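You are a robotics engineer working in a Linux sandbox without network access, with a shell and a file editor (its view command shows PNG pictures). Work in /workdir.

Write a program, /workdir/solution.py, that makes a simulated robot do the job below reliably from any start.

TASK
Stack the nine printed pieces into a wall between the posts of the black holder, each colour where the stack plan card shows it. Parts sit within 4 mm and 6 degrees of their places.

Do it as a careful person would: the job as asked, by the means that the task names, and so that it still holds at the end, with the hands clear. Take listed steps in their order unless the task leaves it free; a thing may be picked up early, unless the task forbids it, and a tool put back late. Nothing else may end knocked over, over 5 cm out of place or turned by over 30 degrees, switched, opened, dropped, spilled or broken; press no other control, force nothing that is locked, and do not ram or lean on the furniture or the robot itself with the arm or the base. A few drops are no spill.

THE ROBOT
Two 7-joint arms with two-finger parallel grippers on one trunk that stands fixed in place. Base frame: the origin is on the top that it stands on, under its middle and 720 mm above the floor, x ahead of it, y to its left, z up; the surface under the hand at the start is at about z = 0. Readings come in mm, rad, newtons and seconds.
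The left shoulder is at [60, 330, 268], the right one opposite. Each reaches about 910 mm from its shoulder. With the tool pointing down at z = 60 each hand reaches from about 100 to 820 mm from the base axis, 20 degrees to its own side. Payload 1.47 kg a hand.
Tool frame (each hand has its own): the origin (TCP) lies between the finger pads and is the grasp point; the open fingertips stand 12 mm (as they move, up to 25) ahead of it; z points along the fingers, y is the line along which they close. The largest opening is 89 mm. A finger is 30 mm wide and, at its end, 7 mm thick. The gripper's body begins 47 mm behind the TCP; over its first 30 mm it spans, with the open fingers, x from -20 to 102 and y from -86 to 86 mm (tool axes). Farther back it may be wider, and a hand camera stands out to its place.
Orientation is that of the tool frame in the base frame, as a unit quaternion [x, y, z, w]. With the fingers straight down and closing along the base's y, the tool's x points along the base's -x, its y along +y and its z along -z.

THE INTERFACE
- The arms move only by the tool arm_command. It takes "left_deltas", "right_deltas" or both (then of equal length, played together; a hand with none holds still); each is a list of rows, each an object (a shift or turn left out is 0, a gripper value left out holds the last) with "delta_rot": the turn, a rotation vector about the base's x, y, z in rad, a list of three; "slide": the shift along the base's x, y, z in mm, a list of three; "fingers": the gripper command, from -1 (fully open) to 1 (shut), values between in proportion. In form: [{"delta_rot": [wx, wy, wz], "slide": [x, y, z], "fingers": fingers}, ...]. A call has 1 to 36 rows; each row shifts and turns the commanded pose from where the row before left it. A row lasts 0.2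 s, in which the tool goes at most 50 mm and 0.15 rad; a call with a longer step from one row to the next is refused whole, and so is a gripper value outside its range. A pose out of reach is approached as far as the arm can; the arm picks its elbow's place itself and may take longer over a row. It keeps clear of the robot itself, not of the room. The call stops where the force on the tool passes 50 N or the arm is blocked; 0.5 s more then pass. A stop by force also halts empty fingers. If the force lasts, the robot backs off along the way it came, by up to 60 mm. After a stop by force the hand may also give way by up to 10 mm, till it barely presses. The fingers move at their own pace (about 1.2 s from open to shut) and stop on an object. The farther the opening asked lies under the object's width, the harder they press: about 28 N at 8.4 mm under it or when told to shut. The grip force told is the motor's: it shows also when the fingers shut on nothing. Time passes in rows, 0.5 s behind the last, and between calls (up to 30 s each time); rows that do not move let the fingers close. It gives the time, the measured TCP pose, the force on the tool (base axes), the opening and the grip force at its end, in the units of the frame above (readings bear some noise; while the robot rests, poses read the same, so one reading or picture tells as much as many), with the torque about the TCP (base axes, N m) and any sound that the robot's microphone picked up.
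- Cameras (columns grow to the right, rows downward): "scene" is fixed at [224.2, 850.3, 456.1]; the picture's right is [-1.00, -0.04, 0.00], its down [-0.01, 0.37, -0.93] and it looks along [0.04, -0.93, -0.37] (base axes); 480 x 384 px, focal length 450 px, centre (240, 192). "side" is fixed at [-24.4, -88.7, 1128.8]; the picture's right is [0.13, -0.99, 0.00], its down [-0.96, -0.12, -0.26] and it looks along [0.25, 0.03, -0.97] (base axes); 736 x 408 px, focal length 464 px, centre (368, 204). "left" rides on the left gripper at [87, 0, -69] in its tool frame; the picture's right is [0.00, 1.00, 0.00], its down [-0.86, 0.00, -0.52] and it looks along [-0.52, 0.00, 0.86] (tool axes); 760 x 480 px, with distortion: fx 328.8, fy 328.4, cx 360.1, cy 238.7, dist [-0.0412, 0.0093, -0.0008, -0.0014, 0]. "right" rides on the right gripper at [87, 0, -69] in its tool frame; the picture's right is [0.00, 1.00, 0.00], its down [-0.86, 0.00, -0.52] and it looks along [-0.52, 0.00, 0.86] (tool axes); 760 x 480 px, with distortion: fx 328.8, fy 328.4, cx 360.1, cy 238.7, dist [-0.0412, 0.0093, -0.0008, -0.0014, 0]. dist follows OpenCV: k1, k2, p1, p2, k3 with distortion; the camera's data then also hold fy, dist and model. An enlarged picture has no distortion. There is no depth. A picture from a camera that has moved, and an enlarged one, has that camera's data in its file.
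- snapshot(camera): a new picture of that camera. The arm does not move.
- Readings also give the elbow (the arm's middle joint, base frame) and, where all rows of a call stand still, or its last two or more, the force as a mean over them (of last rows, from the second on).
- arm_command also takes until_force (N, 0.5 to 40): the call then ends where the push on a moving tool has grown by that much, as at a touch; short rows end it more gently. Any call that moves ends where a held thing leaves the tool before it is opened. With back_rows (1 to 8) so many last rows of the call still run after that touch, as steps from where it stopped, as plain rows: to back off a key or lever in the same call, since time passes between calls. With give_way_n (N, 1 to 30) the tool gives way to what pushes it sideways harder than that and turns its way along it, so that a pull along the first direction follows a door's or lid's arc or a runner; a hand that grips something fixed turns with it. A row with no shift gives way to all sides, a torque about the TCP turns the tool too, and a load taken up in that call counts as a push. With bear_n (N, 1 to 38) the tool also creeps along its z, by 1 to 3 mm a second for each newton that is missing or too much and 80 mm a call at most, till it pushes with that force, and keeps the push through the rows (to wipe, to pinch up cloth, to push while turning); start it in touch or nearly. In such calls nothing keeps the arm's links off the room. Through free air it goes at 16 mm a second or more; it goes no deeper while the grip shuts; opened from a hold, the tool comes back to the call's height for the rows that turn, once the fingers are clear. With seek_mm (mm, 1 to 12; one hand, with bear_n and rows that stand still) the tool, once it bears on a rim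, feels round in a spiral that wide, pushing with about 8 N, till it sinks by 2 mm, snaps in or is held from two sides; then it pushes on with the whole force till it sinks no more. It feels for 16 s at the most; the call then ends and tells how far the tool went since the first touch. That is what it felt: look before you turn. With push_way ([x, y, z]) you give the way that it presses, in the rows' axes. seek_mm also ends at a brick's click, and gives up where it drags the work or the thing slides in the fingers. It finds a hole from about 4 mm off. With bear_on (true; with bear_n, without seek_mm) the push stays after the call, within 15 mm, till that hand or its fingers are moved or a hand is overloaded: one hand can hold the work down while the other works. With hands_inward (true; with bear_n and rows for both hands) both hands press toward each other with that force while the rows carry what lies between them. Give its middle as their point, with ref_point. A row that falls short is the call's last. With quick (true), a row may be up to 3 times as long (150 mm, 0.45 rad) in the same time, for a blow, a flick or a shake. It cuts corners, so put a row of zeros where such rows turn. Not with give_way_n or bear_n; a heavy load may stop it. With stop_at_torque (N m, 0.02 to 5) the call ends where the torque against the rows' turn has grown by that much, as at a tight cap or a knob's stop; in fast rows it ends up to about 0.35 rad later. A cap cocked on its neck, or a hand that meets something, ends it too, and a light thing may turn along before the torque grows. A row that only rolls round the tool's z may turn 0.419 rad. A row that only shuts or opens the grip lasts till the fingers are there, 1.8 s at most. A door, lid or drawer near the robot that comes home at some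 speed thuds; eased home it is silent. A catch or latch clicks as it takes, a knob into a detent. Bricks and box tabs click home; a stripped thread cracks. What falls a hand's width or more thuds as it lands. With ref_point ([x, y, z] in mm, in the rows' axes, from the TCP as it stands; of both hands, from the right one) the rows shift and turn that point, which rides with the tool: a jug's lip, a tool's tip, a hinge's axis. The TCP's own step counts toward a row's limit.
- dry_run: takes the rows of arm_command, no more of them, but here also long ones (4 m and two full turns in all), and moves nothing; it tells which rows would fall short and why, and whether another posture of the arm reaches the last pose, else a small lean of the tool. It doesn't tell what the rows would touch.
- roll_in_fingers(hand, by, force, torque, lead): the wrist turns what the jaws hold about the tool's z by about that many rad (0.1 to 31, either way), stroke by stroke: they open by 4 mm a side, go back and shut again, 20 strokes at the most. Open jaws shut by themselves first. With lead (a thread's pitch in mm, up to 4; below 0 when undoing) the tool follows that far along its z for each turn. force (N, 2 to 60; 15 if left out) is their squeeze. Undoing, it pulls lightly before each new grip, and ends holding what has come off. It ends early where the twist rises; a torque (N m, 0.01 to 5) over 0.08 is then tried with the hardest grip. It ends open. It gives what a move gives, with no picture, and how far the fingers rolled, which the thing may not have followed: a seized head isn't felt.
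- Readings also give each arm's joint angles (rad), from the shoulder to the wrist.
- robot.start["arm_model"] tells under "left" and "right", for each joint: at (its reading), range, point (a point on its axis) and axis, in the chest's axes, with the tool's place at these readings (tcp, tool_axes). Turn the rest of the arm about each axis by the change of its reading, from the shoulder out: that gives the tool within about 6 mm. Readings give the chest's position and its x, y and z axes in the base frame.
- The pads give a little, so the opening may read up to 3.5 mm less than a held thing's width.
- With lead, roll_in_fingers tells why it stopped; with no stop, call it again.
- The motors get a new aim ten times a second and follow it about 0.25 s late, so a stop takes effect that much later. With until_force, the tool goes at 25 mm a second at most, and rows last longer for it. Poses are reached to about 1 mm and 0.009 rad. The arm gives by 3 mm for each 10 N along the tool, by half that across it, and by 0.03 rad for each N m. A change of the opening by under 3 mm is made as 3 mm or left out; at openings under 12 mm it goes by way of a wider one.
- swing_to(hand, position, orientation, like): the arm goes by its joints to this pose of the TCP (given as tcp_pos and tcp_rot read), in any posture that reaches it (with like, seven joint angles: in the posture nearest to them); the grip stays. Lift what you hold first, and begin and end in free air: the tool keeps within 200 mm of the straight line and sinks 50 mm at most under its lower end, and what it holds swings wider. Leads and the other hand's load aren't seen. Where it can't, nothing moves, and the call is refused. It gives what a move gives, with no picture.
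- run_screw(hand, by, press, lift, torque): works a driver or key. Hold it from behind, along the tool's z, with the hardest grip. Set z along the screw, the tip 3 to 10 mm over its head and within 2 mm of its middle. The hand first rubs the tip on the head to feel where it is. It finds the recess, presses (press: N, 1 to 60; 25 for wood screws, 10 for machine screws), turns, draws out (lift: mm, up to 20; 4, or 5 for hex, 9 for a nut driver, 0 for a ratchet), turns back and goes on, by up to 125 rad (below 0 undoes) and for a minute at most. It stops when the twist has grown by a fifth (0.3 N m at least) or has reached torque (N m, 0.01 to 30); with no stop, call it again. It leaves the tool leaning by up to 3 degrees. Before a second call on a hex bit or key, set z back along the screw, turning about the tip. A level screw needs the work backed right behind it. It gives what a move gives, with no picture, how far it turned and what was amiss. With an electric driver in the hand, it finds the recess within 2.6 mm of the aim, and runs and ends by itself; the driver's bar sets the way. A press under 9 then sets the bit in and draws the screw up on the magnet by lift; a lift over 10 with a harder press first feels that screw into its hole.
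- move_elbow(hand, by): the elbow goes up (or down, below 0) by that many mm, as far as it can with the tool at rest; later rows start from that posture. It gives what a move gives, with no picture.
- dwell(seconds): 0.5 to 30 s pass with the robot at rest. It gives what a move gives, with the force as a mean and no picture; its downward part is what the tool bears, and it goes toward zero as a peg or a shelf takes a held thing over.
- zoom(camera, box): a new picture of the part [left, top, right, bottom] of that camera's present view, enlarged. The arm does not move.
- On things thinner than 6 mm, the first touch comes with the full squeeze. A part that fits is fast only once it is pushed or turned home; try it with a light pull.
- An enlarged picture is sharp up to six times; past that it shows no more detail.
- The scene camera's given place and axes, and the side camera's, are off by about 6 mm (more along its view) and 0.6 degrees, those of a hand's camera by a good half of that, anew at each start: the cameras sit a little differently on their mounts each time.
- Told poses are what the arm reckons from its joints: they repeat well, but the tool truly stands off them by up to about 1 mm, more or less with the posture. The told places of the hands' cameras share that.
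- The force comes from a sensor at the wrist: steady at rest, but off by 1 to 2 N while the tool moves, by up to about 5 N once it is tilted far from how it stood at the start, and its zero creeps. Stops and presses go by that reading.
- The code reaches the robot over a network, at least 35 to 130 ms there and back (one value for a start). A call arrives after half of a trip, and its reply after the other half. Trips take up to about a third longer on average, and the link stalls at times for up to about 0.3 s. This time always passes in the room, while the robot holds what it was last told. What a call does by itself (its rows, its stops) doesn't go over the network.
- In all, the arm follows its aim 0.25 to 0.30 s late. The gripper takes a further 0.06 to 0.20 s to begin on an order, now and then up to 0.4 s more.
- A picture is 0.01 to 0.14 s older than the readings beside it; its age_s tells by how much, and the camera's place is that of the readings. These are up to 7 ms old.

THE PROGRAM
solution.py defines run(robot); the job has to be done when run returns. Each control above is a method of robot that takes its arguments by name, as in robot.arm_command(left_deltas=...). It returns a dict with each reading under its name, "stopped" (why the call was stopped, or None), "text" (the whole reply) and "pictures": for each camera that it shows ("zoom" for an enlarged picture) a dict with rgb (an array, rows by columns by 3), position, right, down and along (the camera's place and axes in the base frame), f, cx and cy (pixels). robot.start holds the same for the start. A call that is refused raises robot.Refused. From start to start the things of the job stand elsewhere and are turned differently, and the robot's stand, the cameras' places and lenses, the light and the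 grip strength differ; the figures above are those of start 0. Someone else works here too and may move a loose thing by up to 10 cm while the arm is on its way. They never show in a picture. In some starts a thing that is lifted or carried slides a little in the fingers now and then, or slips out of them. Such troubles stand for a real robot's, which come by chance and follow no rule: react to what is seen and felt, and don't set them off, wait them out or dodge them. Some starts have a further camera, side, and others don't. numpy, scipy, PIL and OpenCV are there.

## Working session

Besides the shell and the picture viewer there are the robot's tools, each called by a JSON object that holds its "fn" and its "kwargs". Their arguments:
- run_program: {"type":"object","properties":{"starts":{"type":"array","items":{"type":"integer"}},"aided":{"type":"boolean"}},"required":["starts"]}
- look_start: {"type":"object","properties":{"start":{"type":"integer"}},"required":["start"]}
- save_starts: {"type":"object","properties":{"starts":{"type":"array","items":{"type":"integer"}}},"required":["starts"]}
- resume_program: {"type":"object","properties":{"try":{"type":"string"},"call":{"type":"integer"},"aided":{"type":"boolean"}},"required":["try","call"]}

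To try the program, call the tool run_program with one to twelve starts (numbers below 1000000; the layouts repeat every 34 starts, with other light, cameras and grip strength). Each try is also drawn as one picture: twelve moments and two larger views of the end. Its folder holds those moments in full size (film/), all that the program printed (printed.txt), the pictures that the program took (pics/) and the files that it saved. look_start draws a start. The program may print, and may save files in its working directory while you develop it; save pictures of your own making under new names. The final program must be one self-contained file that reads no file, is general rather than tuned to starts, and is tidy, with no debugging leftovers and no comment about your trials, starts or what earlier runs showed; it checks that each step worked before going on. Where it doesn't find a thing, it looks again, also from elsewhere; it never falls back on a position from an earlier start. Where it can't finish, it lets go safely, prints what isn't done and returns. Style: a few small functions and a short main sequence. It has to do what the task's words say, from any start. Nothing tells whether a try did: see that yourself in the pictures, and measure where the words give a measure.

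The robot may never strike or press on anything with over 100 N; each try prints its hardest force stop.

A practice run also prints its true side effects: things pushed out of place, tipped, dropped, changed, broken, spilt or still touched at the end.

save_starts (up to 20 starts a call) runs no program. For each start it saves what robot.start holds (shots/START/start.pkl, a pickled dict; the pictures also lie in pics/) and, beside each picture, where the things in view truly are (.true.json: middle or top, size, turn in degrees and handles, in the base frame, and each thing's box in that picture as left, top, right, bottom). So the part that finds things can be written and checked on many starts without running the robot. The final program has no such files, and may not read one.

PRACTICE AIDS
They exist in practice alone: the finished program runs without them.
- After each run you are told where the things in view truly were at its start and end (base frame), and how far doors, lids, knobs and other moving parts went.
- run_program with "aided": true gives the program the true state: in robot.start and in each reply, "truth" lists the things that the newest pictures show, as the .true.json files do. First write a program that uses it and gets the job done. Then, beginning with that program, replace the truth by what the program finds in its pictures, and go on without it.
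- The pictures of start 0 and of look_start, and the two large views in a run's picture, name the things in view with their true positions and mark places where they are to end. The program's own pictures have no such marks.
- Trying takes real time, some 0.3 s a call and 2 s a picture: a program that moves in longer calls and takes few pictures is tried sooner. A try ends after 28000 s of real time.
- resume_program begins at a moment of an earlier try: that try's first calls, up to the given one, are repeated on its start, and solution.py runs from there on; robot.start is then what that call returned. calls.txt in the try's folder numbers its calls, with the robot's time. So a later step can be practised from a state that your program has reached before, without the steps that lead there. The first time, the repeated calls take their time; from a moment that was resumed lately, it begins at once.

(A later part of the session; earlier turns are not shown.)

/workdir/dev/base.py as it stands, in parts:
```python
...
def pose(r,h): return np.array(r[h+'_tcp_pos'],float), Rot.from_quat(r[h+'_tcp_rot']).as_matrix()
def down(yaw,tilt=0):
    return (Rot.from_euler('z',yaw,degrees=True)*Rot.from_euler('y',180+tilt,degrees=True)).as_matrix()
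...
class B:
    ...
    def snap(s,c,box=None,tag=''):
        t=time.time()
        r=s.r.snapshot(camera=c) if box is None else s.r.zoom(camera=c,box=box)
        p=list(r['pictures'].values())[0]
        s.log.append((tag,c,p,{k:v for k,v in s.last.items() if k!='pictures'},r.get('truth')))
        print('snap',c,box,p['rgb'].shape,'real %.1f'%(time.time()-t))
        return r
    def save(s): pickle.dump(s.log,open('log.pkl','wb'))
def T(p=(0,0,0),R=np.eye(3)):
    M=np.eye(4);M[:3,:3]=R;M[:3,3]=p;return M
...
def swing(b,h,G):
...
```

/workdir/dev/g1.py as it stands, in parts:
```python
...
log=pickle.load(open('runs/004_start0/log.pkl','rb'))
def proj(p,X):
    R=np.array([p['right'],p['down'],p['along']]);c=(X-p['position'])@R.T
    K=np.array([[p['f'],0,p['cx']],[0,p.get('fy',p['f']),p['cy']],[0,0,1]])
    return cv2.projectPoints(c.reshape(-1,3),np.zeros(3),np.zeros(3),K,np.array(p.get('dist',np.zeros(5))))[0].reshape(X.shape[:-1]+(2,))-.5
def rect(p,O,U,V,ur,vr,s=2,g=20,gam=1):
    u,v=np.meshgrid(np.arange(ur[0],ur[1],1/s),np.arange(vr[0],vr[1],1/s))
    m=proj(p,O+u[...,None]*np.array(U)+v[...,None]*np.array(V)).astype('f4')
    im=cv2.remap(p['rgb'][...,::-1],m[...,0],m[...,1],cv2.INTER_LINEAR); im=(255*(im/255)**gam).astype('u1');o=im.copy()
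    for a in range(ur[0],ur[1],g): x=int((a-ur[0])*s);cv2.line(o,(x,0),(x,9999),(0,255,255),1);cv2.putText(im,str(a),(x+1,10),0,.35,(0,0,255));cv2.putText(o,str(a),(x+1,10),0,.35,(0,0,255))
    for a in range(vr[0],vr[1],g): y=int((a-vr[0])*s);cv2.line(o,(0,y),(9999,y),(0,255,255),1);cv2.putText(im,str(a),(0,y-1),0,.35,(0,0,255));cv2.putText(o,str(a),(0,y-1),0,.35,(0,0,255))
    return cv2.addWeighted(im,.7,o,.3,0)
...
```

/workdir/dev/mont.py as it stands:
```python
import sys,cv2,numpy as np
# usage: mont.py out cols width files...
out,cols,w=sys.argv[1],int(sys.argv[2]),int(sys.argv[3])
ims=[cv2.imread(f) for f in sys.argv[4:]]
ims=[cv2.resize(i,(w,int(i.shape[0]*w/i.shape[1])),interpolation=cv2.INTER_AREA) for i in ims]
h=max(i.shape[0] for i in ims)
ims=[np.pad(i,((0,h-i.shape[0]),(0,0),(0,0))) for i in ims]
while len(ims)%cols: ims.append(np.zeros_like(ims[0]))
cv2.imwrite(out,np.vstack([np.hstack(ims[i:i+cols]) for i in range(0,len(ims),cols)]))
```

View /workdir/dev/m.png

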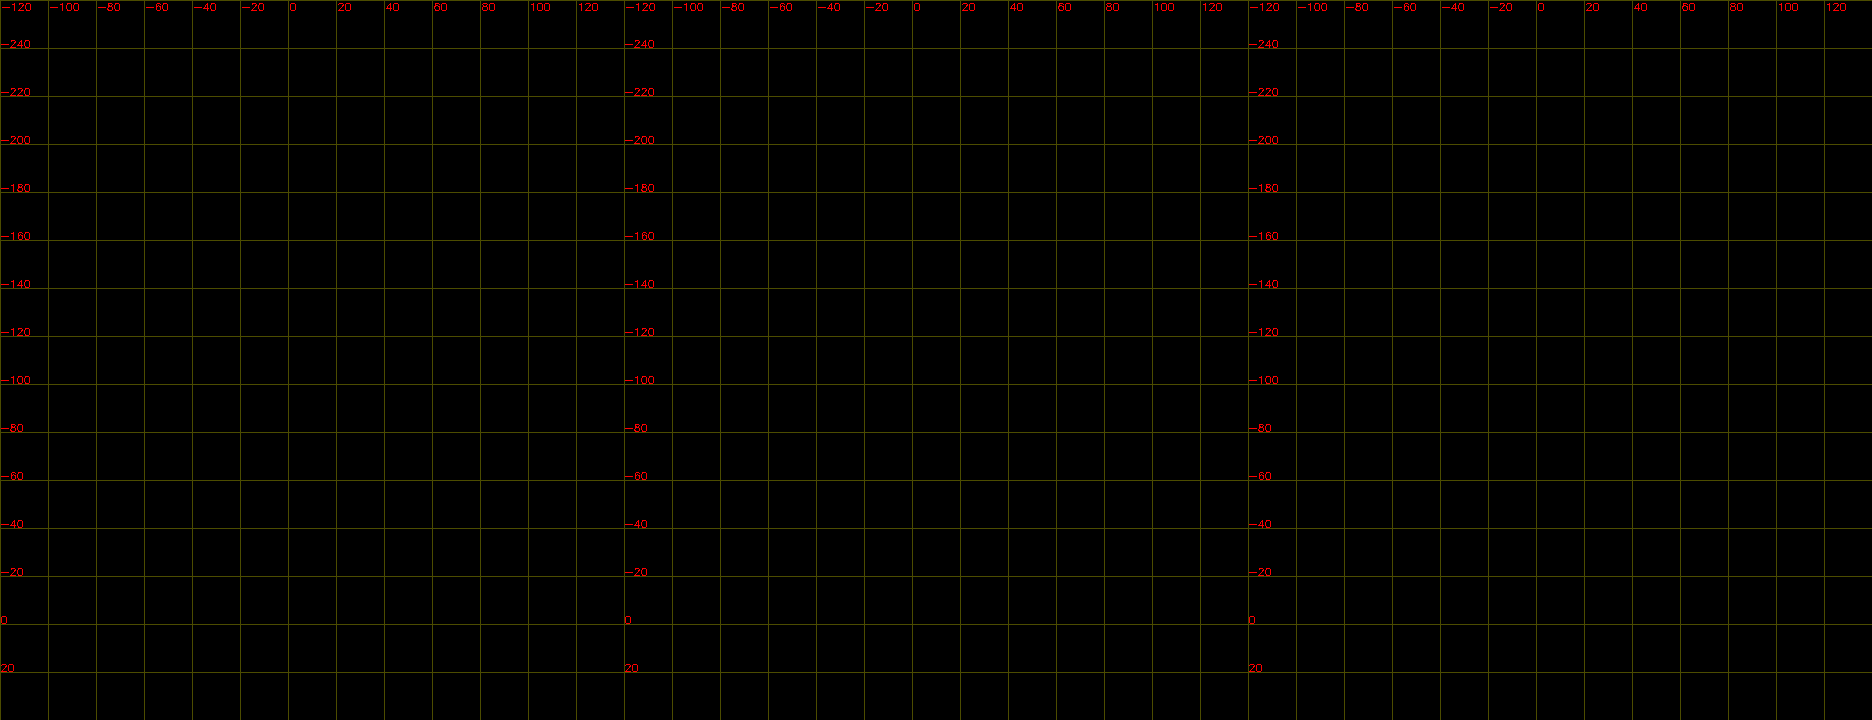

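```bash
cd /workdir; cat dev/base.py > solution.py; cat >> solution.py <<'EOF'
def zoom_at(b,cam,X,half,tag):
    p=b.r.start['pictures'][cam];d=np.array(X)-p['position'];z=d@p['along']
    u,v=p['cx']+p['f']*(d@p['right'])/z,p['cy']+p['f']*(d@p['down'])/z;r=half*p['f']/z
    H,W=p['rgb'].shape[:2]
    b.snap(cam,[int(max(0,u-r)),int(max(0,v-r)),int(min(W,u+r)),int(min(H,v+r))],tag)
def probe(b,h,d):
    r=b.r.dry_run(**{h+'_deltas':[{'slide':list(map(float,d))}]}); print('probe',h,pose(b.last,h)[0],d,r['text'][:150])
def run(robot):
    np.set_printoptions(suppress=True,linewidth=200)
    b=B(robot)
    swing(b,'left',T([330,180,130],down(180)))
    zoom_at(b,'scene',[330,180,250],150,'side')
    swing(b,'left',T([330,180,130],down(90)))
    zoom_at(b,'scene',[330,180,250],150,'front')
    b.last=robot.arm_command(left_deltas=[{'fingers':0.4}])
    zoom_at(b,'scene',[330,180,250],150,'front27')
    for yaw in (180,90,10):
        swing(b,'left',T([330,330,60],down(yaw))); print(yaw); probe(b,'left',[-270,0,0]); probe(b,'left',[0,0,-100])
    for t in (15,30,45):
        swing(b,'left',T([330,330,60],down(180,-t))); print('tilt',t,pose(b.last,'left')[1][:,2]); probe(b,'left',[-270,0,0])
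    swing(b,'left',T([330,200,250],down(180)))
    for z in (250,60):
      for yaw in (180,90):
        swing(b,'left',T([170,0,z],down(yaw))); print(yaw); probe(b,'left',[-170,0,0])
    swing(b,'left',T([170,0,250],down(90)))
    swing(b,'left',T([400,0,330],down(180)))
    probe(b,'left',[150,-330,0])
    b.snap('scene');b.snap('side')
    zoom_at(b,'scene',[0,0,130],150,'mast')
    b.save()
EOF
cat > dev/g2.py <<'EOF'
from g1 import *
a=rect(log[0][2],np.zeros(3),[0,1,0],[0,0,-1],(-160,160),(-440,40),1,40,gam=.6)
b=rect(log[1][2],np.array([0,0,100]),[0,1,0],[1,0,0],(-220,220),(-240,240),1,40,gam=.6)
g=lambda i:(255*(log[i][2]['rgb'][:479,:,::-1]/255)**.5).astype('u1')
cv2.imwrite('dev/m.png',np.vstack([np.hstack([a[:479],b[:479],g(9)]),np.hstack([g(10),g(11)])]))
EOF
python3 dev/g2.py
```

```text
(no output)
```

View /workdir/dev/m.png

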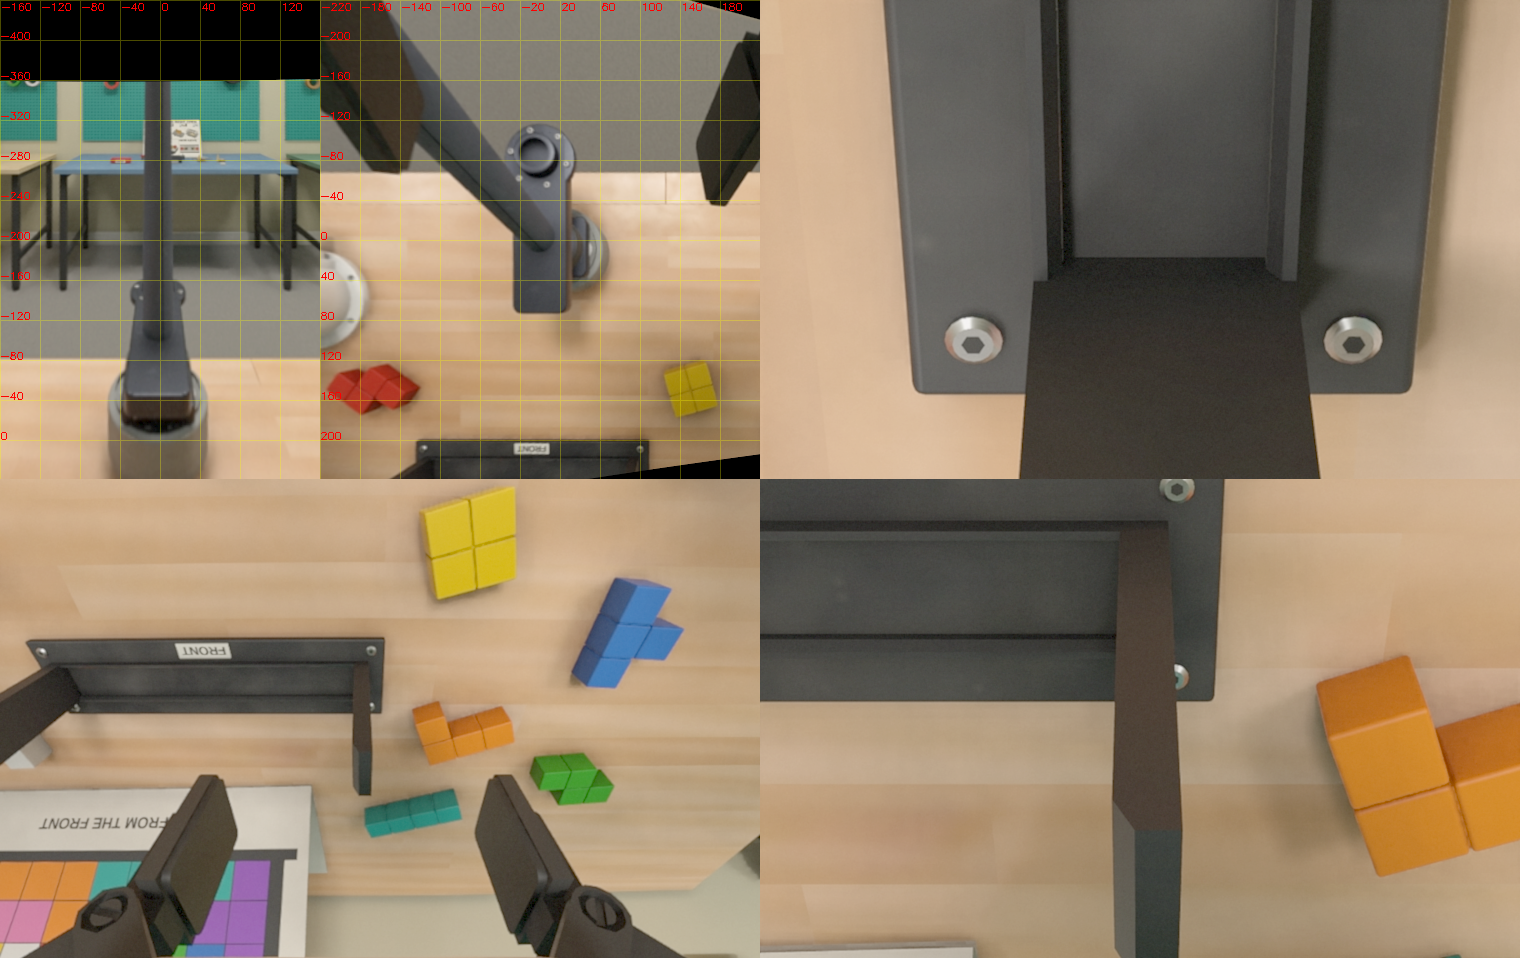

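{"fn": "run_program", "kwargs": {"starts": [0], "aided": true}}

```text
start 0: the program ran to its end; ended at 39 s after 36 calls; force stops 0; side effects: none; picture: runs/005_start0/film.png
truly, at the start (base frame, mm): teal straight piece middle [460.0, 143.0, 14.0], turned -71.0 degrees; purple t-shaped piece middle [166.0, -403.0, 14.0], turned 24.0 degrees; orange l-shaped piece middle [328.0, 180.0, 14.0], turned 111.0 degrees; pink l-shaped piece middle [330.0, -452.0, 14.0], turned -109.0 degrees; red zigzag piece middle [174.0, -249.0, 14.0], turned -126.0 degrees; green zigzag piece middle [404.0, 315.0, 14.0], turned 5.0 degrees; blue t-shaped piece middle [238.0, 303.0, 14.0], turned 177.0 degrees; white l-shaped piece middle [349.0, -296.0, 14.0], turned 94.0 degrees; yellow square piece middle [173.0, 156.0, 14.0], turned 16.0 degrees; stack plan card middle [525.0, -181.0, 133.0], turned -88.0 degrees
truly, at the end (base frame, mm): teal straight piece middle [460.0, 143.0, 14.0], turned -71.0 degrees; purple t-shaped piece middle [166.0, -403.0, 14.0], turned 24.0 degrees; orange l-shaped piece middle [328.0, 180.0, 14.0], turned 111.0 degrees; pink l-shaped piece middle [330.0, -452.0, 14.0], turned -109.0 degrees; red zigzag piece middle [174.0, -249.0, 14.0], turned -126.0 degrees; green zigzag piece middle [404.0, 315.0, 14.0], turned 5.0 degrees; blue t-shaped piece middle [238.0, 303.0, 14.0], turned 177.0 degrees; white l-shaped piece middle [349.0, -296.0, 14.0], turned 94.0 degrees; yellow square piece middle [173.0, 156.0, 14.0], turned 16.0 degrees; stack plan card middle [525.0, -181.0, 133.0], turned -88.0 degrees
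70, 0, 0] left hand would fall short: row 1 (row 1: the arm would meet the robot's body; short by 112.0 mm and 0.0 rad; no clear posture reaches the last pose f
swing left [330. 200. 250.] dq [ 0.43 -0.91  0.02  0.27 -0.   -0.14  0.45] qerr [-0.012 -0.     0.007 -0.     0.007 -0.    -0.01 ] perr [ 0.   0.4 -0.3] None sim 1.9 real 1.5
swing left [170.   0. 250.] dq [ 0.82  0.18 -0.01 -0.13 -0.01 -0.05  0.81] qerr [-0.048  0.     0.043 -0.     0.018  0.    -0.016] perr [-0.5 -0.6 -0.2] None sim 2.0 real 1.6
180
probe left [169.5  -0.6 249.8] [-170, 0, 0] left hand would fall short: row 1 (row 1: the arm would meet the robot's body; short by 15.0 mm and 0.0 rad; no clear posture reaches the last pose fr
swing left [170.   0. 250.] dq [ 0.05 -0.   -0.05  0.   -0.02 -0.   -1.55] qerr [-0.029  0.     0.025 -0.     0.011 -0.002 -0.011] perr [-0.3 -0.5 -0.3] None sim 2.6 real 2.1
90
probe left [169.7  -0.5 249.7] [-170, 0, 0] left hand would fall short: row 1 (row 1: the arm would meet the robot's body; short by 35.0 mm and 0.0 rad; no clear posture reaches the last pose fr
swing left [170.   0.  60.] dq [ 0.02  0.36 -0.02  0.29 -0.01 -0.65  1.58] qerr [-0.077 -0.001  0.077  0.002  0.014 -0.003 -0.013] perr [ 0.4 -0.2  0.1] None sim 2.8 real 2.3
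180
probe left [170.4  -0.2  60.1] [-170, 0, 0] left hand would fall short: row 1 (row 1: the arm would meet the robot's body; short by 68.0 mm and 0.0 rad; no clear posture reaches the last pose fr
swing left [170.   0.  60.] dq [ 0.08  0.   -0.08 -0.   -0.01  0.   -1.56] qerr [-0.047  0.002  0.046 -0.001  0.011  0.    -0.016] perr [ 0.5 -0.2 -0.2] None sim 2.7 real 1.8
90
probe left [170.5  -0.2  59.8] [-170, 0, 0] left hand would fall short: row 1 (row 1: the arm would meet the robot's body; short by 86.0 mm and 0.0 rad; no clear posture reaches the last pose fr
swing left [170.   0. 250.] dq [ 0.05 -0.36 -0.04 -0.29 -0.01  0.65  0.02] qerr [-0.037 -0.002  0.03  -0.     0.017  0.    -0.018] perr [-0.1 -0.5  0.6] None sim 1.7 real 1.2
swing left [400.   0. 330.] dq [-0.43  0.41 -0.04 -0.62 -0.02  0.21  1.11] qerr [ 0.046  0.002 -0.047 -0.002  0.002  0.001  0.002] perr [0.4 0.3 0.4] None sim 2.1 real 1.2
probe left [400.4   0.3 330.4] [150, -330, 0] left hand would fall short: row 1 (row 1: the arm is stretched; short by 179.0 mm and 0.0 rad; no clear posture reaches the last pose from here)
snap scene None (384, 480, 3) real 0.6
snap side None (408, 736, 3) real 0.6
snap scene [293, 112, 443, 262] (384, 480, 3) real 0.4
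```

```bash
cd /workdir; grep -v -e ^snap -e ^swing runs/005_start0/printed.txt | head -16 | sed -e 's/left hand would fall short: row 1 (row 1://' | cut -c1-130; cat > dev/g3.py <<'EOF'
from g1 import *
log=pickle.load(open('runs/005_start0/log.pkl','rb'))
ims=[]
for i,ax in((0,0),(1,1),(2,1)):
    P,R=pose(log[i][3],'left'); ims.append(rect(log[i][2],P,R[:,ax],R[:,2],(-100,120),(-260,40),2.2,gam=.6))
ims.append(rect(log[-1][2],np.zeros(3),[1,0,0],[0,0,-1],(-120,100),(-280,20),2.2,gam=.6))
cv2.imwrite('dev/m.png',np.hstack(ims))
EOF
python3 dev/g3.py
```

```text
180
probe left [330.4 330.   60.3] [-270, 0, 0]  joint 2, 4 at its end (1 is at the shoulder); short by 164.0 mm and 0.0 rad; no clear
probe left [330.4 330.   60.3] [0, 0, -100] every row is in reach
90
probe left [330.2 329.9  60.1] [-270, 0, 0]  joint 2, 4 at its end (1 is at the shoulder); short by 164.0 mm and 0.0 rad; no clear
probe left [330.2 329.9  60.1] [0, 0, -100] every row is in reach
10
probe left [330.2 329.9  59.9] [-270, 0, 0]  joint 4 at its end (1 is at the shoulder); short by 198.0 mm and 0.0 rad; no clear po
probe left [330.2 329.9  59.9] [0, 0, -100] every row is in reach
tilt 15 [-0.25575718 -0.00172478 -0.96673952]
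probe left [329.9 329.7  60.2] [-270, 0, 0]  the arm would meet the robot's body; short by 105.0 mm and 0.0 rad; no clear posture 
tilt 30 [-0.49692006 -0.00141913 -0.86779516]
probe left [330.  329.8  60. ] [-270, 0, 0]  the arm would meet the robot's body; short by 110.0 mm and 0.0 rad; no clear posture 
tilt 45 [-0.70745503 -0.         -0.70675836]
probe left [329.7 330.1  60.3] [-270, 0, 0]  the arm would meet the robot's body; short by 112.0 mm and 0.0 rad; no clear posture 
180
```

View /workdir/dev/m.png

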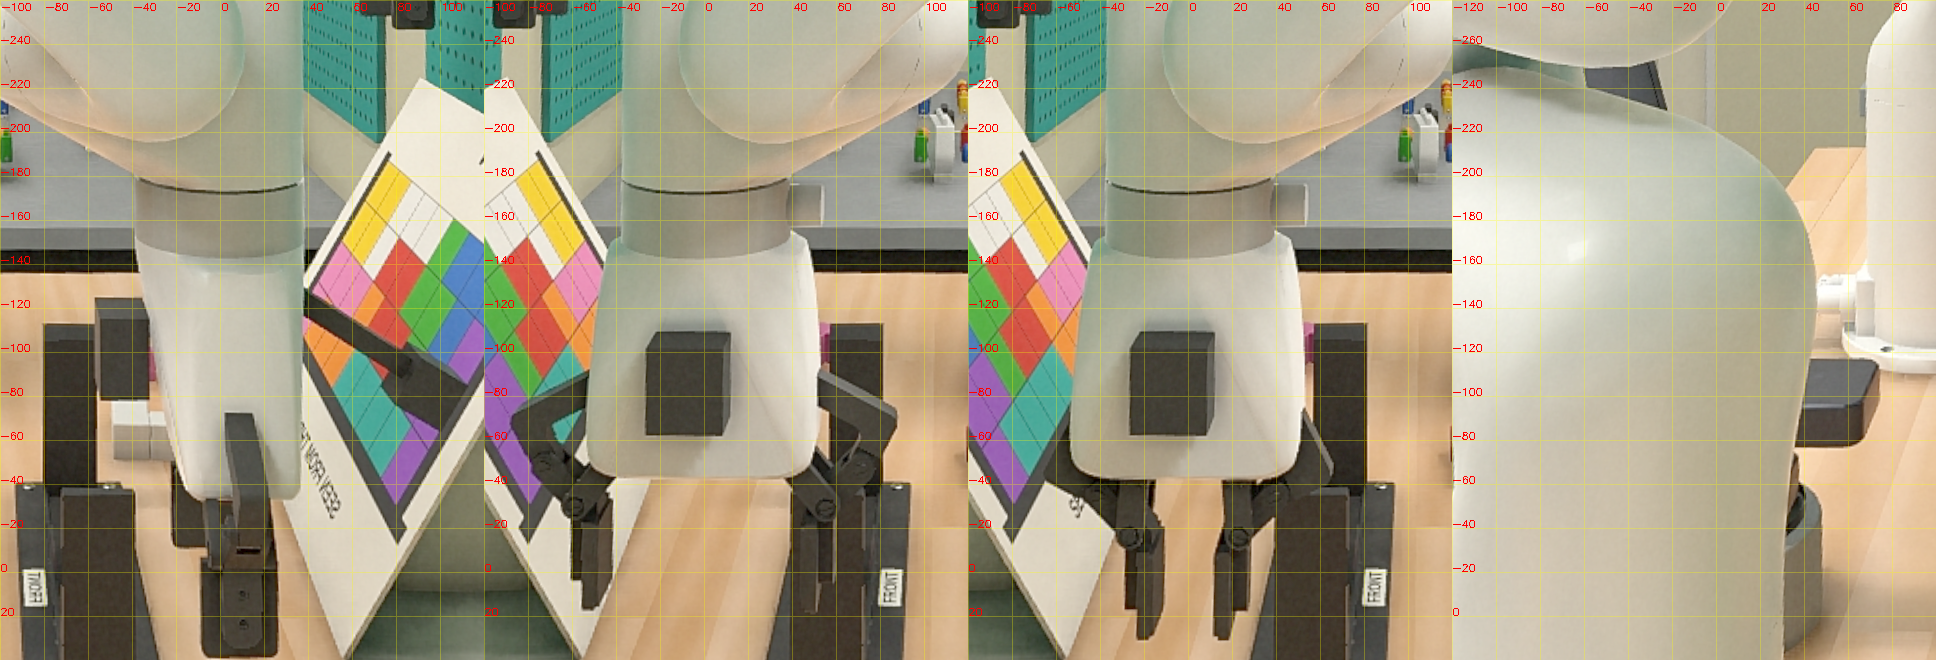

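{"fn": "save_starts", "kwargs": {"starts": [34,35,36,37,38,39,40,41,42,43,44,45,46,47,48,49,50,51,52,53]}}

```text
shots/34: start.pkl, pics/000_scene.true.json, pics/000_right.true.json, pics/000_left.true.json, pics/000_side.true.json
shots/35: start.pkl, pics/000_scene.true.json, pics/000_right.true.json, pics/000_left.true.json, pics/000_side.true.json
shots/36: start.pkl, pics/000_scene.true.json, pics/000_right.true.json, pics/000_left.true.json, pics/000_side.true.json
shots/37: start.pkl, pics/000_scene.true.json, pics/000_right.true.json, pics/000_left.true.json, pics/000_side.true.json
shots/38: start.pkl, pics/000_scene.true.json, pics/000_right.true.json, pics/000_left.true.json, pics/000_side.true.json
shots/39: start.pkl, pics/000_scene.true.json, pics/000_right.true.json, pics/000_left.true.json, pics/000_side.true.json
shots/40: start.pkl, pics/000_scene.true.json, pics/000_right.true.json, pics/000_left.true.json, pics/000_side.true.json
shots/41: start.pkl, pics/000_scene.true.json, pics/000_right.true.json, pics/000_left.true.json, pics/000_side.true.json
shots/42: start.pkl, pics/000_scene.true.json, pics/000_right.true.json, pics/000_left.true.json, pics/000_side.true.json
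shots/43: start.pkl, pics/000_scene.true.json, pics/000_right.true.json, pics/000_left.true.json, pics/000_side.true.json
shots/44: start.pkl, pics/000_scene.true.json, pics/000_right.true.json, pics/000_left.true.json, pics/000_side.true.json
shots/45: start.pkl, pics/000_scene.true.json, pics/000_right.true.json, pics/000_left.true.json, pics/000_side.true.json
shots/46: start.pkl, pics/000_scene.true.json, pics/000_right.true.json, pics/000_left.true.json, pics/000_side.true.json
shots/47: start.pkl, pics/000_scene.true.json, pics/000_right.true.json, pics/000_left.true.json, pics/000_side.true.json
shots/48: start.pkl, pics/000_scene.true.json, pics/000_right.true.json, pics/000_left.true.json, pics/000_side.true.json
shots/49: start.pkl, pics/000_scene.true.json, pics/000_right.true.json, pics/000_left.true.json, pics/000_side.true.json
shots/50: start.pkl, pics/000_scene.true.json, pics/000_right.true.json, pics/000_left.true.json, pics/000_side.true.json
shots/51: start.pkl, pics/000_scene.true.json, pics/000_right.true.json, pics/000_left.true.json, pics/000_side.true.json
shots/52: start.pkl, pics/000_scene.true.json, pics/000_right.true.json, pics/000_left.true.json, pics/000_side.true.json
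shots/53: start.pkl, pics/000_scene.true.json, pics/000_right.true.json, pics/000_left.true.json, pics/000_side.true.json
```

```bash
cd /workdir
cat > dev/col.py <<'EOF'
from g1 import *
import json,glob
import matplotlib; matplotlib.use('Agg'); import matplotlib.pyplot as plt
EOF
python3 dev/col.py 2>&1 | tail -1; cat > dev/col.py <<'EOF'
from g1 import *
import json,glob
np.set_printoptions(precision=2,suppress=True,linewidth=170)
PLAN=['PTTTTOOOK','PPGRROKKK','PBGGRRWYY','BBBGWWWYY']
N=dict(P='purple',T='teal',O='orange',K='pink',G='green',R='red',B='blue',W='white',Y='yellow')
cells={}
for k,n in N.items():
    c=np.array([(x,z) for z,r in enumerate(PLAN) for x,ch in enumerate(r) if ch==k])*28.;cells[n]=c-(c.min(0)+c.max(0))/2
def truth(s):
    th={}
    for f in glob.glob(f'shots/{s}/pics/*.true.json'):
        for t in json.load(open(f))['things']: th[t['name'].split()[0]]=t
    return th
if __name__=='__main__':
  rows=[];S={}
  for s in range(54):
    d=pickle.load(open(f'shots/{s}/start.pkl','rb'));th=truth(s)
    for h in('left','right'):
        p=d['pictures'][h];rgb=p['rgb'];hsv=cv2.cvtColor(rgb,cv2.COLOR_RGB2HSV)
        m=(hsv[...,0]>3)&(hsv[...,0]<20)&(hsv[...,1]>70)&(hsv[...,1]<190)&(hsv[...,2]>80)
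        wood=np.median(rgb[m],0);S.setdefault('wood',[]).append(np.r_[wood,wood])
        col=[wood]
        for n in N.values():
            t=th[n];X=Rot.from_euler('z',t['yaw'],degrees=True).apply(np.c_[cells[n],[13]*4])+t['centre']
            uv=proj(p,X).round().astype(int);c=np.zeros(3)
            if (uv>=0).all() and (uv<[760,290]).all():
                v=rgb[uv[:,1],uv[:,0]]
                if v.std(0).max()<12: c=v.mean(0);S.setdefault(n,[]).append(np.r_[c,c/wood*[190,135,90]])
            col.append(c)
        rows.append(col)
  for n,v in S.items():
    v=np.array(v);q=np.log(v[:,3:]+5);q=q-q.mean(1)[:,None];print(n,len(v),v.mean(0).round(),v.std(0).round(),v.min(0).round(),v.max(0).round())
  cv2.imwrite('dev/m.png',cv2.resize(np.array(rows).transpose(1,0,2)[...,::-1].astype('u1'),None,fx=12,fy=20,interpolation=0))
  for a,b in((8,9),(10,11)):
    A=rect(log[a][2],np.array([277,-170 if a==8 else 110,6]),[1,0,0],[0,1,0],(-40,40),(-25,25),8,1000)[20:,30:];Bz=rect(log[b][2],np.array([277,-170 if a==8 else 110,6]),[1,0,0],[0,1,0],(-40,40),(-25,25),8,1000)[20:,30:]
    for ch in range(3):
      w=np.eye(2,3,dtype='f4');print(cv2.findTransformECC(cv2.GaussianBlur(Bz[...,ch],(0,0),5),A[...,ch].copy(),w,cv2.MOTION_TRANSLATION)[1][:,2]/8)
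EOF
python3 dev/col.py
```

```text
ModuleNotFoundError: No module named 'matplotlib'
wood 108 [172. 130.  91. 172. 130.  91.] [18. 14. 12. 18. 14. 12.] [122.  92.  62. 122.  92.  62.] [219. 174. 132. 219. 174. 132.]
teal 82 [ 18. 114. 103.  20. 119. 102.] [ 5. 14. 14.  4.  8.  8.] [ 10.  86.  74.  11. 100.  84.] [ 30. 150. 144.  29. 141. 124.]
orange 72 [182.  82.  17. 201.  85.  17.] [26. 14.  6. 19. 10.  5.] [124.  48.   5. 143.  56.   6.] [238. 116.  30. 239. 104.  30.]
green 57 [ 31. 126.  22.  34. 131.  22.] [ 6. 17.  6.  5. 11.  4.] [ 17.  89.  10.  20. 103.  12.] [ 42. 179.  41.  43. 148.  28.]
pink 33 [168.  72. 117. 190.  76. 117.] [19.  9. 15. 14.  6. 10.] [125.  52.  84. 135.  51.  74.] [214.  92. 151. 215.  88. 133.]
white 48 [174. 174. 167. 196. 185. 167.] [24. 23. 25. 18. 17. 18.] [120. 125. 114. 145. 136. 118.] [234. 238. 228. 235. 219. 200.]
blue 26 [ 32.  77. 156.  35.  77. 150.] [15. 17. 27. 16. 14. 16.] [ 10.  42. 102.  12.  43.  91.] [ 76. 114. 230.  82. 110. 184.]
yellow 19 [185. 146.  13. 206. 152.  13.] [19. 18. 16. 21. 16. 16.] [142. 104.   1. 165. 123.   1.] [246. 199.  61. 247. 185.  54.]
purple 6 [ 94.  46. 136. 102.  47. 134.] [11.  6. 15. 10.  5. 12.] [ 77.  35. 109.  89.  39. 122.] [107.  52. 154. 117.  53. 151.]
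red 7 [168.  34.  26. 188.  35.  26.] [13.  5.  5. 12.  4.  5.] [146.  29.  20. 172.  30.  20.] [191.  44.  38. 202.  43.  35.]
[-0.05  0.23]
[0.   0.25]
[0.06 0.28]
[-0.53 -0.03]
[-0.42 -0.11]
[ 0.15 -0.22]
```

View /workdir/dev/m.png

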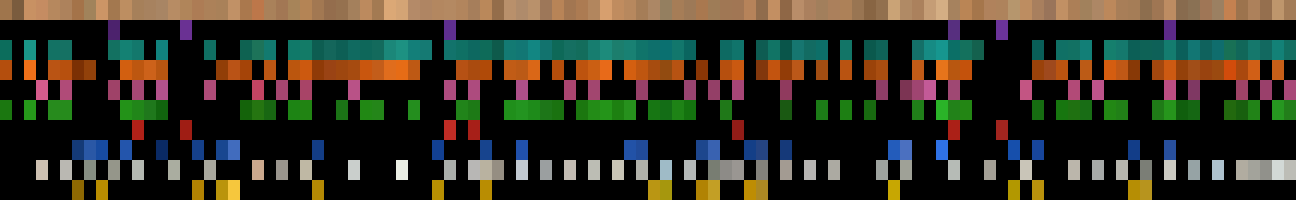

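```bash
cd /workdir; mkdir -p parts; cat > parts/a_geometry.py <<'EOF'
"""Builds the wall of nine pieces that the stack plan card shows.

The card, the holder and the pieces are found by fitting their shapes to the hand cameras'
pictures. Each piece is stood up on the table, gripped anew by its two faces and lowered
into the wall by touch. Lengths are in mm. The frames of the card, the holder and the pieces
have x to the right, y away from the viewer and z up, as seen from the front.
"""
from dataclasses import dataclass
from itertools import product

import cv2
import numpy as np
from scipy.spatial import ConvexHull, Delaunay
from scipy.spatial.transform import Rotation


class Trouble(Exception):
    """A step did not work out."""


# ---------------------------------------------------------------- poses and solids
# A pose is a 4 x 4 matrix. A solid is a box with rounded edges, kept as a 5 x 4 array:
# its pose, then its three half sizes and its radius. Leading axes hold many of either.

def frame(position=(0, 0, 0), rotation=np.eye(3)):
    position, rotation = np.asarray(position), np.asarray(rotation)
    pose = np.zeros(np.broadcast_shapes(position.shape[:-1], rotation.shape[:-2]) + (4, 4))
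    pose[..., :3, :3], pose[..., :3, 3], pose[..., 3, 3] = rotation, position, 1
    return pose


def shift(x=0, y=0, z=0):
    return frame(np.stack(np.broadcast_arrays(x, y, z), -1))


def turn(axis, degrees):
    vectors = np.outer(np.radians(degrees), np.eye(3)["xyz".index(axis)])
    return frame(rotation=Rotation.from_rotvec(vectors).as_matrix().reshape(np.shape(degrees) + (3, 3)))


def inverse(pose):
    back = pose[..., :3, :3].swapaxes(-1, -2)
    return frame(-(back @ pose[..., :3, 3:])[..., 0], back)


def apply(pose, points):
    return points @ pose[..., :3, :3].swapaxes(-1, -2) + pose[..., None, :3, 3]


def difference(start, goal):
    """The shift and the rotation vector, in base axes, that lead from start to goal."""
    rotation = goal[..., :3, :3] @ start[..., :3, :3].swapaxes(-1, -2)
    return np.concatenate([goal[..., :3, 3] - start[..., :3, 3], Rotation.from_matrix(rotation).as_rotvec()], -1)


def nudged(pose, step):
    return frame(pose[..., :3, 3] + step[..., :3], Rotation.from_rotvec(step[..., 3:]).as_matrix() @ pose[..., :3, :3])


def length(vectors):
    return np.linalg.norm(vectors, axis=-1)


def unit(vectors):
    return vectors / np.maximum(length(vectors), 1e-9)[..., None]


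def grid(*axes):
    return np.stack(np.meshgrid(*axes, indexing="ij"), -1).reshape(-1, len(axes)).astype(float)


def box(low, high, radius=0.0):
    low, high = np.array(low, float), np.array(high, float)
    return np.vstack([frame((low + high) / 2), [*abs(high - low) / 2, radius]])[None]


def balls(start, end, radius, count):
    return join(*[box(centre - radius, centre + radius, radius) for centre in np.linspace(start, end, count)])


def join(*groups):
    return np.concatenate(groups or [np.zeros((0, 5, 4))], -3)


def placed(pose, solids):
    poses = pose[..., None, :, :] @ solids[..., :4, :]
    return np.concatenate([poses, np.broadcast_to(solids[..., 4:, :], poses[..., :1, :].shape)], -2)


def grown(solids, by):
    solids = solids.copy()
    solids[..., 4, :] = np.maximum(solids[..., 4, :] + by, 0)
    return solids


def corners(solids):
    return apply(solids[:, :4], grid(*[(-1, 1)] * 3) * solids[:, None, 4, :3])


def ray_length(origin, rays, solids):
    """How far each unit ray runs before it meets a solid."""
    local = inverse(solids[:, :4])
    start, way = apply(local, origin[None]), rays @ solids[:, :3, :3] + 1e-12
    half = solids[:, None, 4, :3] * np.sign(way)
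    enter, leave = ((-half - start) / way).max(-1), ((half - start) / way).min(-1)
    return np.where((enter < leave) & (enter > 0), enter, np.inf).min(0, initial=np.inf)

EOF
cat > dev/g4.py <<'EOF'
import sys; sys.path.insert(0,'parts')
from g1 import rect,log,proj
from a_geometry import *
from scipy.optimize import least_squares
from scipy.ndimage import map_coordinates
np.set_printoptions(precision=2,suppress=True,linewidth=170)
class V:
    def __init__(s,p):
        s.K=np.array([[p['f'],0,p['cx']-.5],[0,p.get('fy',p['f']),p['cy']-.5],[0,0,1]])
        s.rgb=cv2.undistort(p['rgb'],s.K,np.array(p.get('dist',np.zeros(5)))).astype('f4')
        s.pose0=s.pose=frame(p['position'],Rotation.from_matrix(np.c_[p['right'],p['down'],p['along']]).as_matrix())
    def project(s,X):
        c=apply(inverse(s.pose),X)@s.K.T;return c[...,:2]/c[...,2:]
EDGES=np.array([e for e in product((-1,0,1),repeat=3) if e.count(0)==1])
def outline(sol,eye):
    P=[];Nn=[]
    for s in sol:
        h,r=s[4,:3]-s[4,3],s[4,3];e=apply(inverse(s[:4]),eye[None])[0]
        for ed in EDGES:
            ax=(ed==0)*1.;k=10 if h@ax<30 else 30
            p=ed*h+np.outer(np.linspace(-.85,.85,k),ax*h);n=unit(np.cross(p-e,ax));n*=np.sign(n@ed)[:,None]
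            P.append(np.c_[apply(s[:4],p+r*n),n@s[:3,:3].T,np.full(k,(ed*e>h).sum()==1)])
    return np.vstack(P)
def holder(g):
    L,W,t,xi,xo,w,H,ch,cw=g
    return join(box([-L,-W,0],[L,W,t],1),*[b for s in(-1,1) for b in (box([s*xi,-w,t],[s*xo,w,H-ch]),box([s*(xi+cw),-w,H-.2],[s*xo,w,H]))])
views=[V(l[2]) for l in log[2:12]]
x=np.r_[277,-47,-90,np.zeros(6),148,36,6,127,139,20,120,10,4,np.zeros(3*len(views))]
def setup(x):
    for i,v in enumerate(views): v.pose=shift(*x[18+3*i:21+3*i])@v.pose0@nudged(frame(),x[3:9]*[1,1,1,.01,.01,.01])
    return placed(shift(*x[:2])@turn('z',x[2]),holder(x[9:18]))
for it,reach in enumerate([14,10,6,4,3,2,2,2]):
    sol=setup(x);obs=[]
    for v in views:
        eye=v.pose[:3,3];o=outline(sol,eye);ok=(o[:,6]>0)&np.isinf(ray_length(eye,unit(o[:,:3]+1.5*o[:,3:6]-eye),sol))
        u=v.project(o[:,:3]);n=v.project(o[:,:3]+o[:,3:6])-u;sc=length(n);n=unit(n)
        R=int(reach*np.median(sc))+3;t=np.arange(-R,R+.1,.5);q=(u[:,None]+n[:,None]*t[:,None]).astype('f4')
        pr=cv2.remap(v.rgb,q[...,0],q[...,1],cv2.INTER_LINEAR).mean(-1);g=np.gradient(pr,axis=1);k=g.argmax(1)
        wgt=np.maximum(g,0)**2*(abs(np.arange(len(t))-k[:,None])<=4);d=(wgt@t)/(wgt.sum(1)+1e-9)
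        ok&=(g.max(1)>6)&(pr[:,0]<50)&(pr.min(1)>0)
        obs.append((ok,(u+n*d[:,None])[ok],n[ok],sc[ok]))
    def res(x):
        sol=setup(x)
        return np.concatenate([((v.project(outline(sol,v.pose[:3,3])[ok,:3])-u)*n).sum(1)/sc/.15 for v,(ok,u,n,sc) in zip(views,obs)]+[x[18:]/.1,(x[16:18]-[10,4])/3])
    r=least_squares(res,x,loss='soft_l1',max_nfev=8);x=r.x
    print(it,len(r.fun),np.median(abs(r.fun))*.15,x[:18])
print(x[18:].reshape(-1,3).T)
setup(x);import pickle
Hp=shift(*x[:2])@turn('z',x[2])
def P(i,pose): 
    p=dict(log[i][2]);p['position']=pose[:3,3];p['right'],p['down'],p['along']=pose[:3,:3].T;return p
v=V(log[12][2]);pc=P(12,v.pose@nudged(frame(),x[3:9]*[1,1,1,.01,.01,.01]))
C=shift(525,-181)@turn('z',-88)@shift(0,-96.5,1)@turn('x',-28)
a=rect(pc,C[:3,3],C[:3,0],-C[:3,2],(-220,220),(-310,10),2,20)
b=rect(P(9,views[7].pose),apply(Hp,np.array([[x[12],0,0]]))[0],Hp[:3,1],[0,0,-1],(-24,24),(-16,0),16,2,gam=.4)
c=rect(P(3,views[1].pose),apply(Hp,np.array([[0,0,x[11]]]))[0],Hp[:3,0],-Hp[:3,1],(-48,48),(0,48),8,4,gam=.5)
cv2.imwrite('dev/m.png',np.hstack([a,np.vstack([b,c])]))
EOF
time python3 dev/g4.py
```

```text
Traceback (most recent call last):
  File "/workdir/dev/g4.py", line 45, in <module>
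    r=least_squares(res,x,loss='soft_l1',max_nfev=8);x=r.x
  File "/workdir/dev/g4.py", line 44, in res
    return np.concatenate([((v.project(outline(sol,v.pose[:3,3])[ok,:3])-u)*n).sum(1)/sc/.15 for v,(ok,u,n,sc) in zip(views,obs)]+[x[18:]/.1,(x[16:18]-[10,4])/3])
                                       ~~~~~~~~~~~~~~~~~~~~~~~~~^^^^^^^
IndexError: boolean index did not match indexed array along axis 0; size of axis is 1400 but size of corresponding boolean axis is 920

real	0m2.207s
user	0m2.468s
sys	0m0.152s
```

View /workdir/dev/m.png

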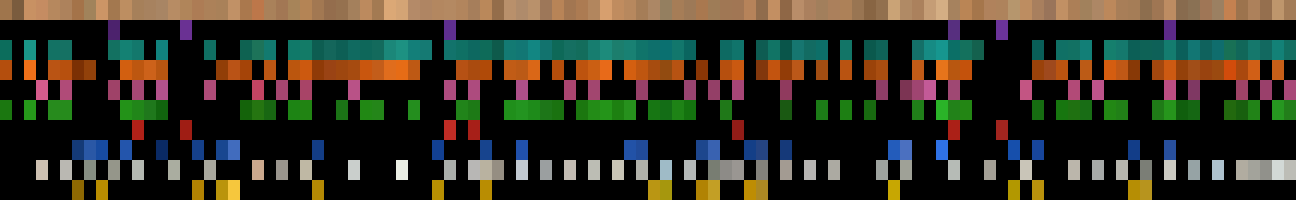

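```bash
cd /workdir; sed -i 's/k=10 if h@ax<30 else 30/k=16/; s/+\[x\[18:\]\/.1,(x\[16:18\]-\[10,4\])\/3\])/+[x[18:]\/.05,(x[9:18]-x0[9:18])*3])/; s/    def res(x):/    x0=x.copy()\n    def res(x):/; s/\[14,10,6,4,3,2,2,2\]/[20,14,10,6,4,3,2,2,2]/' dev/g4.py; time python3 dev/g4.py
```

```text
0 1808 1.1132241295349603 [280.98 -48.55 -89.87   0.45   0.09   0.78  -0.17   0.6   -0.1  148.82  37.74   6.41 127.12 139.54  19.24 121.22   9.06   4.16]
1 1943 0.3128878389973087 [281.21 -49.85 -89.82   0.66  -0.29   0.67   0.04   0.23  -0.28 149.73  37.76   6.48 127.21 138.25  18.41 121.41   8.18   4.32]
2 1994 0.1595229005808532 [281.47 -50.33 -89.63   0.83  -0.88  -0.3   -0.18   0.24  -0.6  151.64  37.71   6.47 126.2  138.03  18.3  122.31   0.9    5.46]
3 2161 0.08220864770453264 [281.48 -50.5  -89.63   0.81  -0.38  -1.21  -0.15   0.25  -0.6  151.87  37.82   6.85 126.74 138.34  18.41 122.81   0.07   4.97]
4 2198 0.0736525732033178 [281.47 -50.49 -89.63   0.83   0.17  -1.69  -0.08   0.25  -0.6  151.8   37.75   7.54 126.77 138.32  18.42 123.4    0.04   4.68]
5 2205 0.07372653039699809 [281.46 -50.5  -89.64   0.82   0.36  -1.97  -0.06   0.25  -0.58 151.81  37.74   7.82 126.78 138.32  18.42 123.68   0.04   4.5 ]
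6 2214 0.0734799225553731 [281.45 -50.49 -89.66   0.84   0.52  -2.1   -0.03   0.24  -0.54 151.83  37.72   7.93 126.76 138.32  18.42 123.81   0.03   4.36]
7 2213 0.07507779475776728 [281.45 -50.49 -89.67   0.84   0.55  -2.15  -0.02   0.24  -0.53 151.83  37.71   7.97 126.75 138.32  18.42 123.86   0.03   4.21]
8 2213 0.07525771642396009 [281.45 -50.49 -89.67   0.83   0.56  -2.17  -0.02   0.25  -0.53 151.83  37.72   8.   126.75 138.31  18.41 123.89   0.03   4.1 ]
[[ 0.   -0.07 -0.02 -0.25  0.24  0.1   0.54  0.56 -0.74 -0.06]
 [ 0.13 -0.14 -0.03 -0.01  0.11  0.33 -0.07  0.01  0.02 -0.07]
 [-0.18  0.13 -0.02  0.01  0.08 -0.59 -0.01 -0.01  0.31 -0.5 ]]
real	1m16.537s
user	1m20.487s
sys	0m0.443s
```

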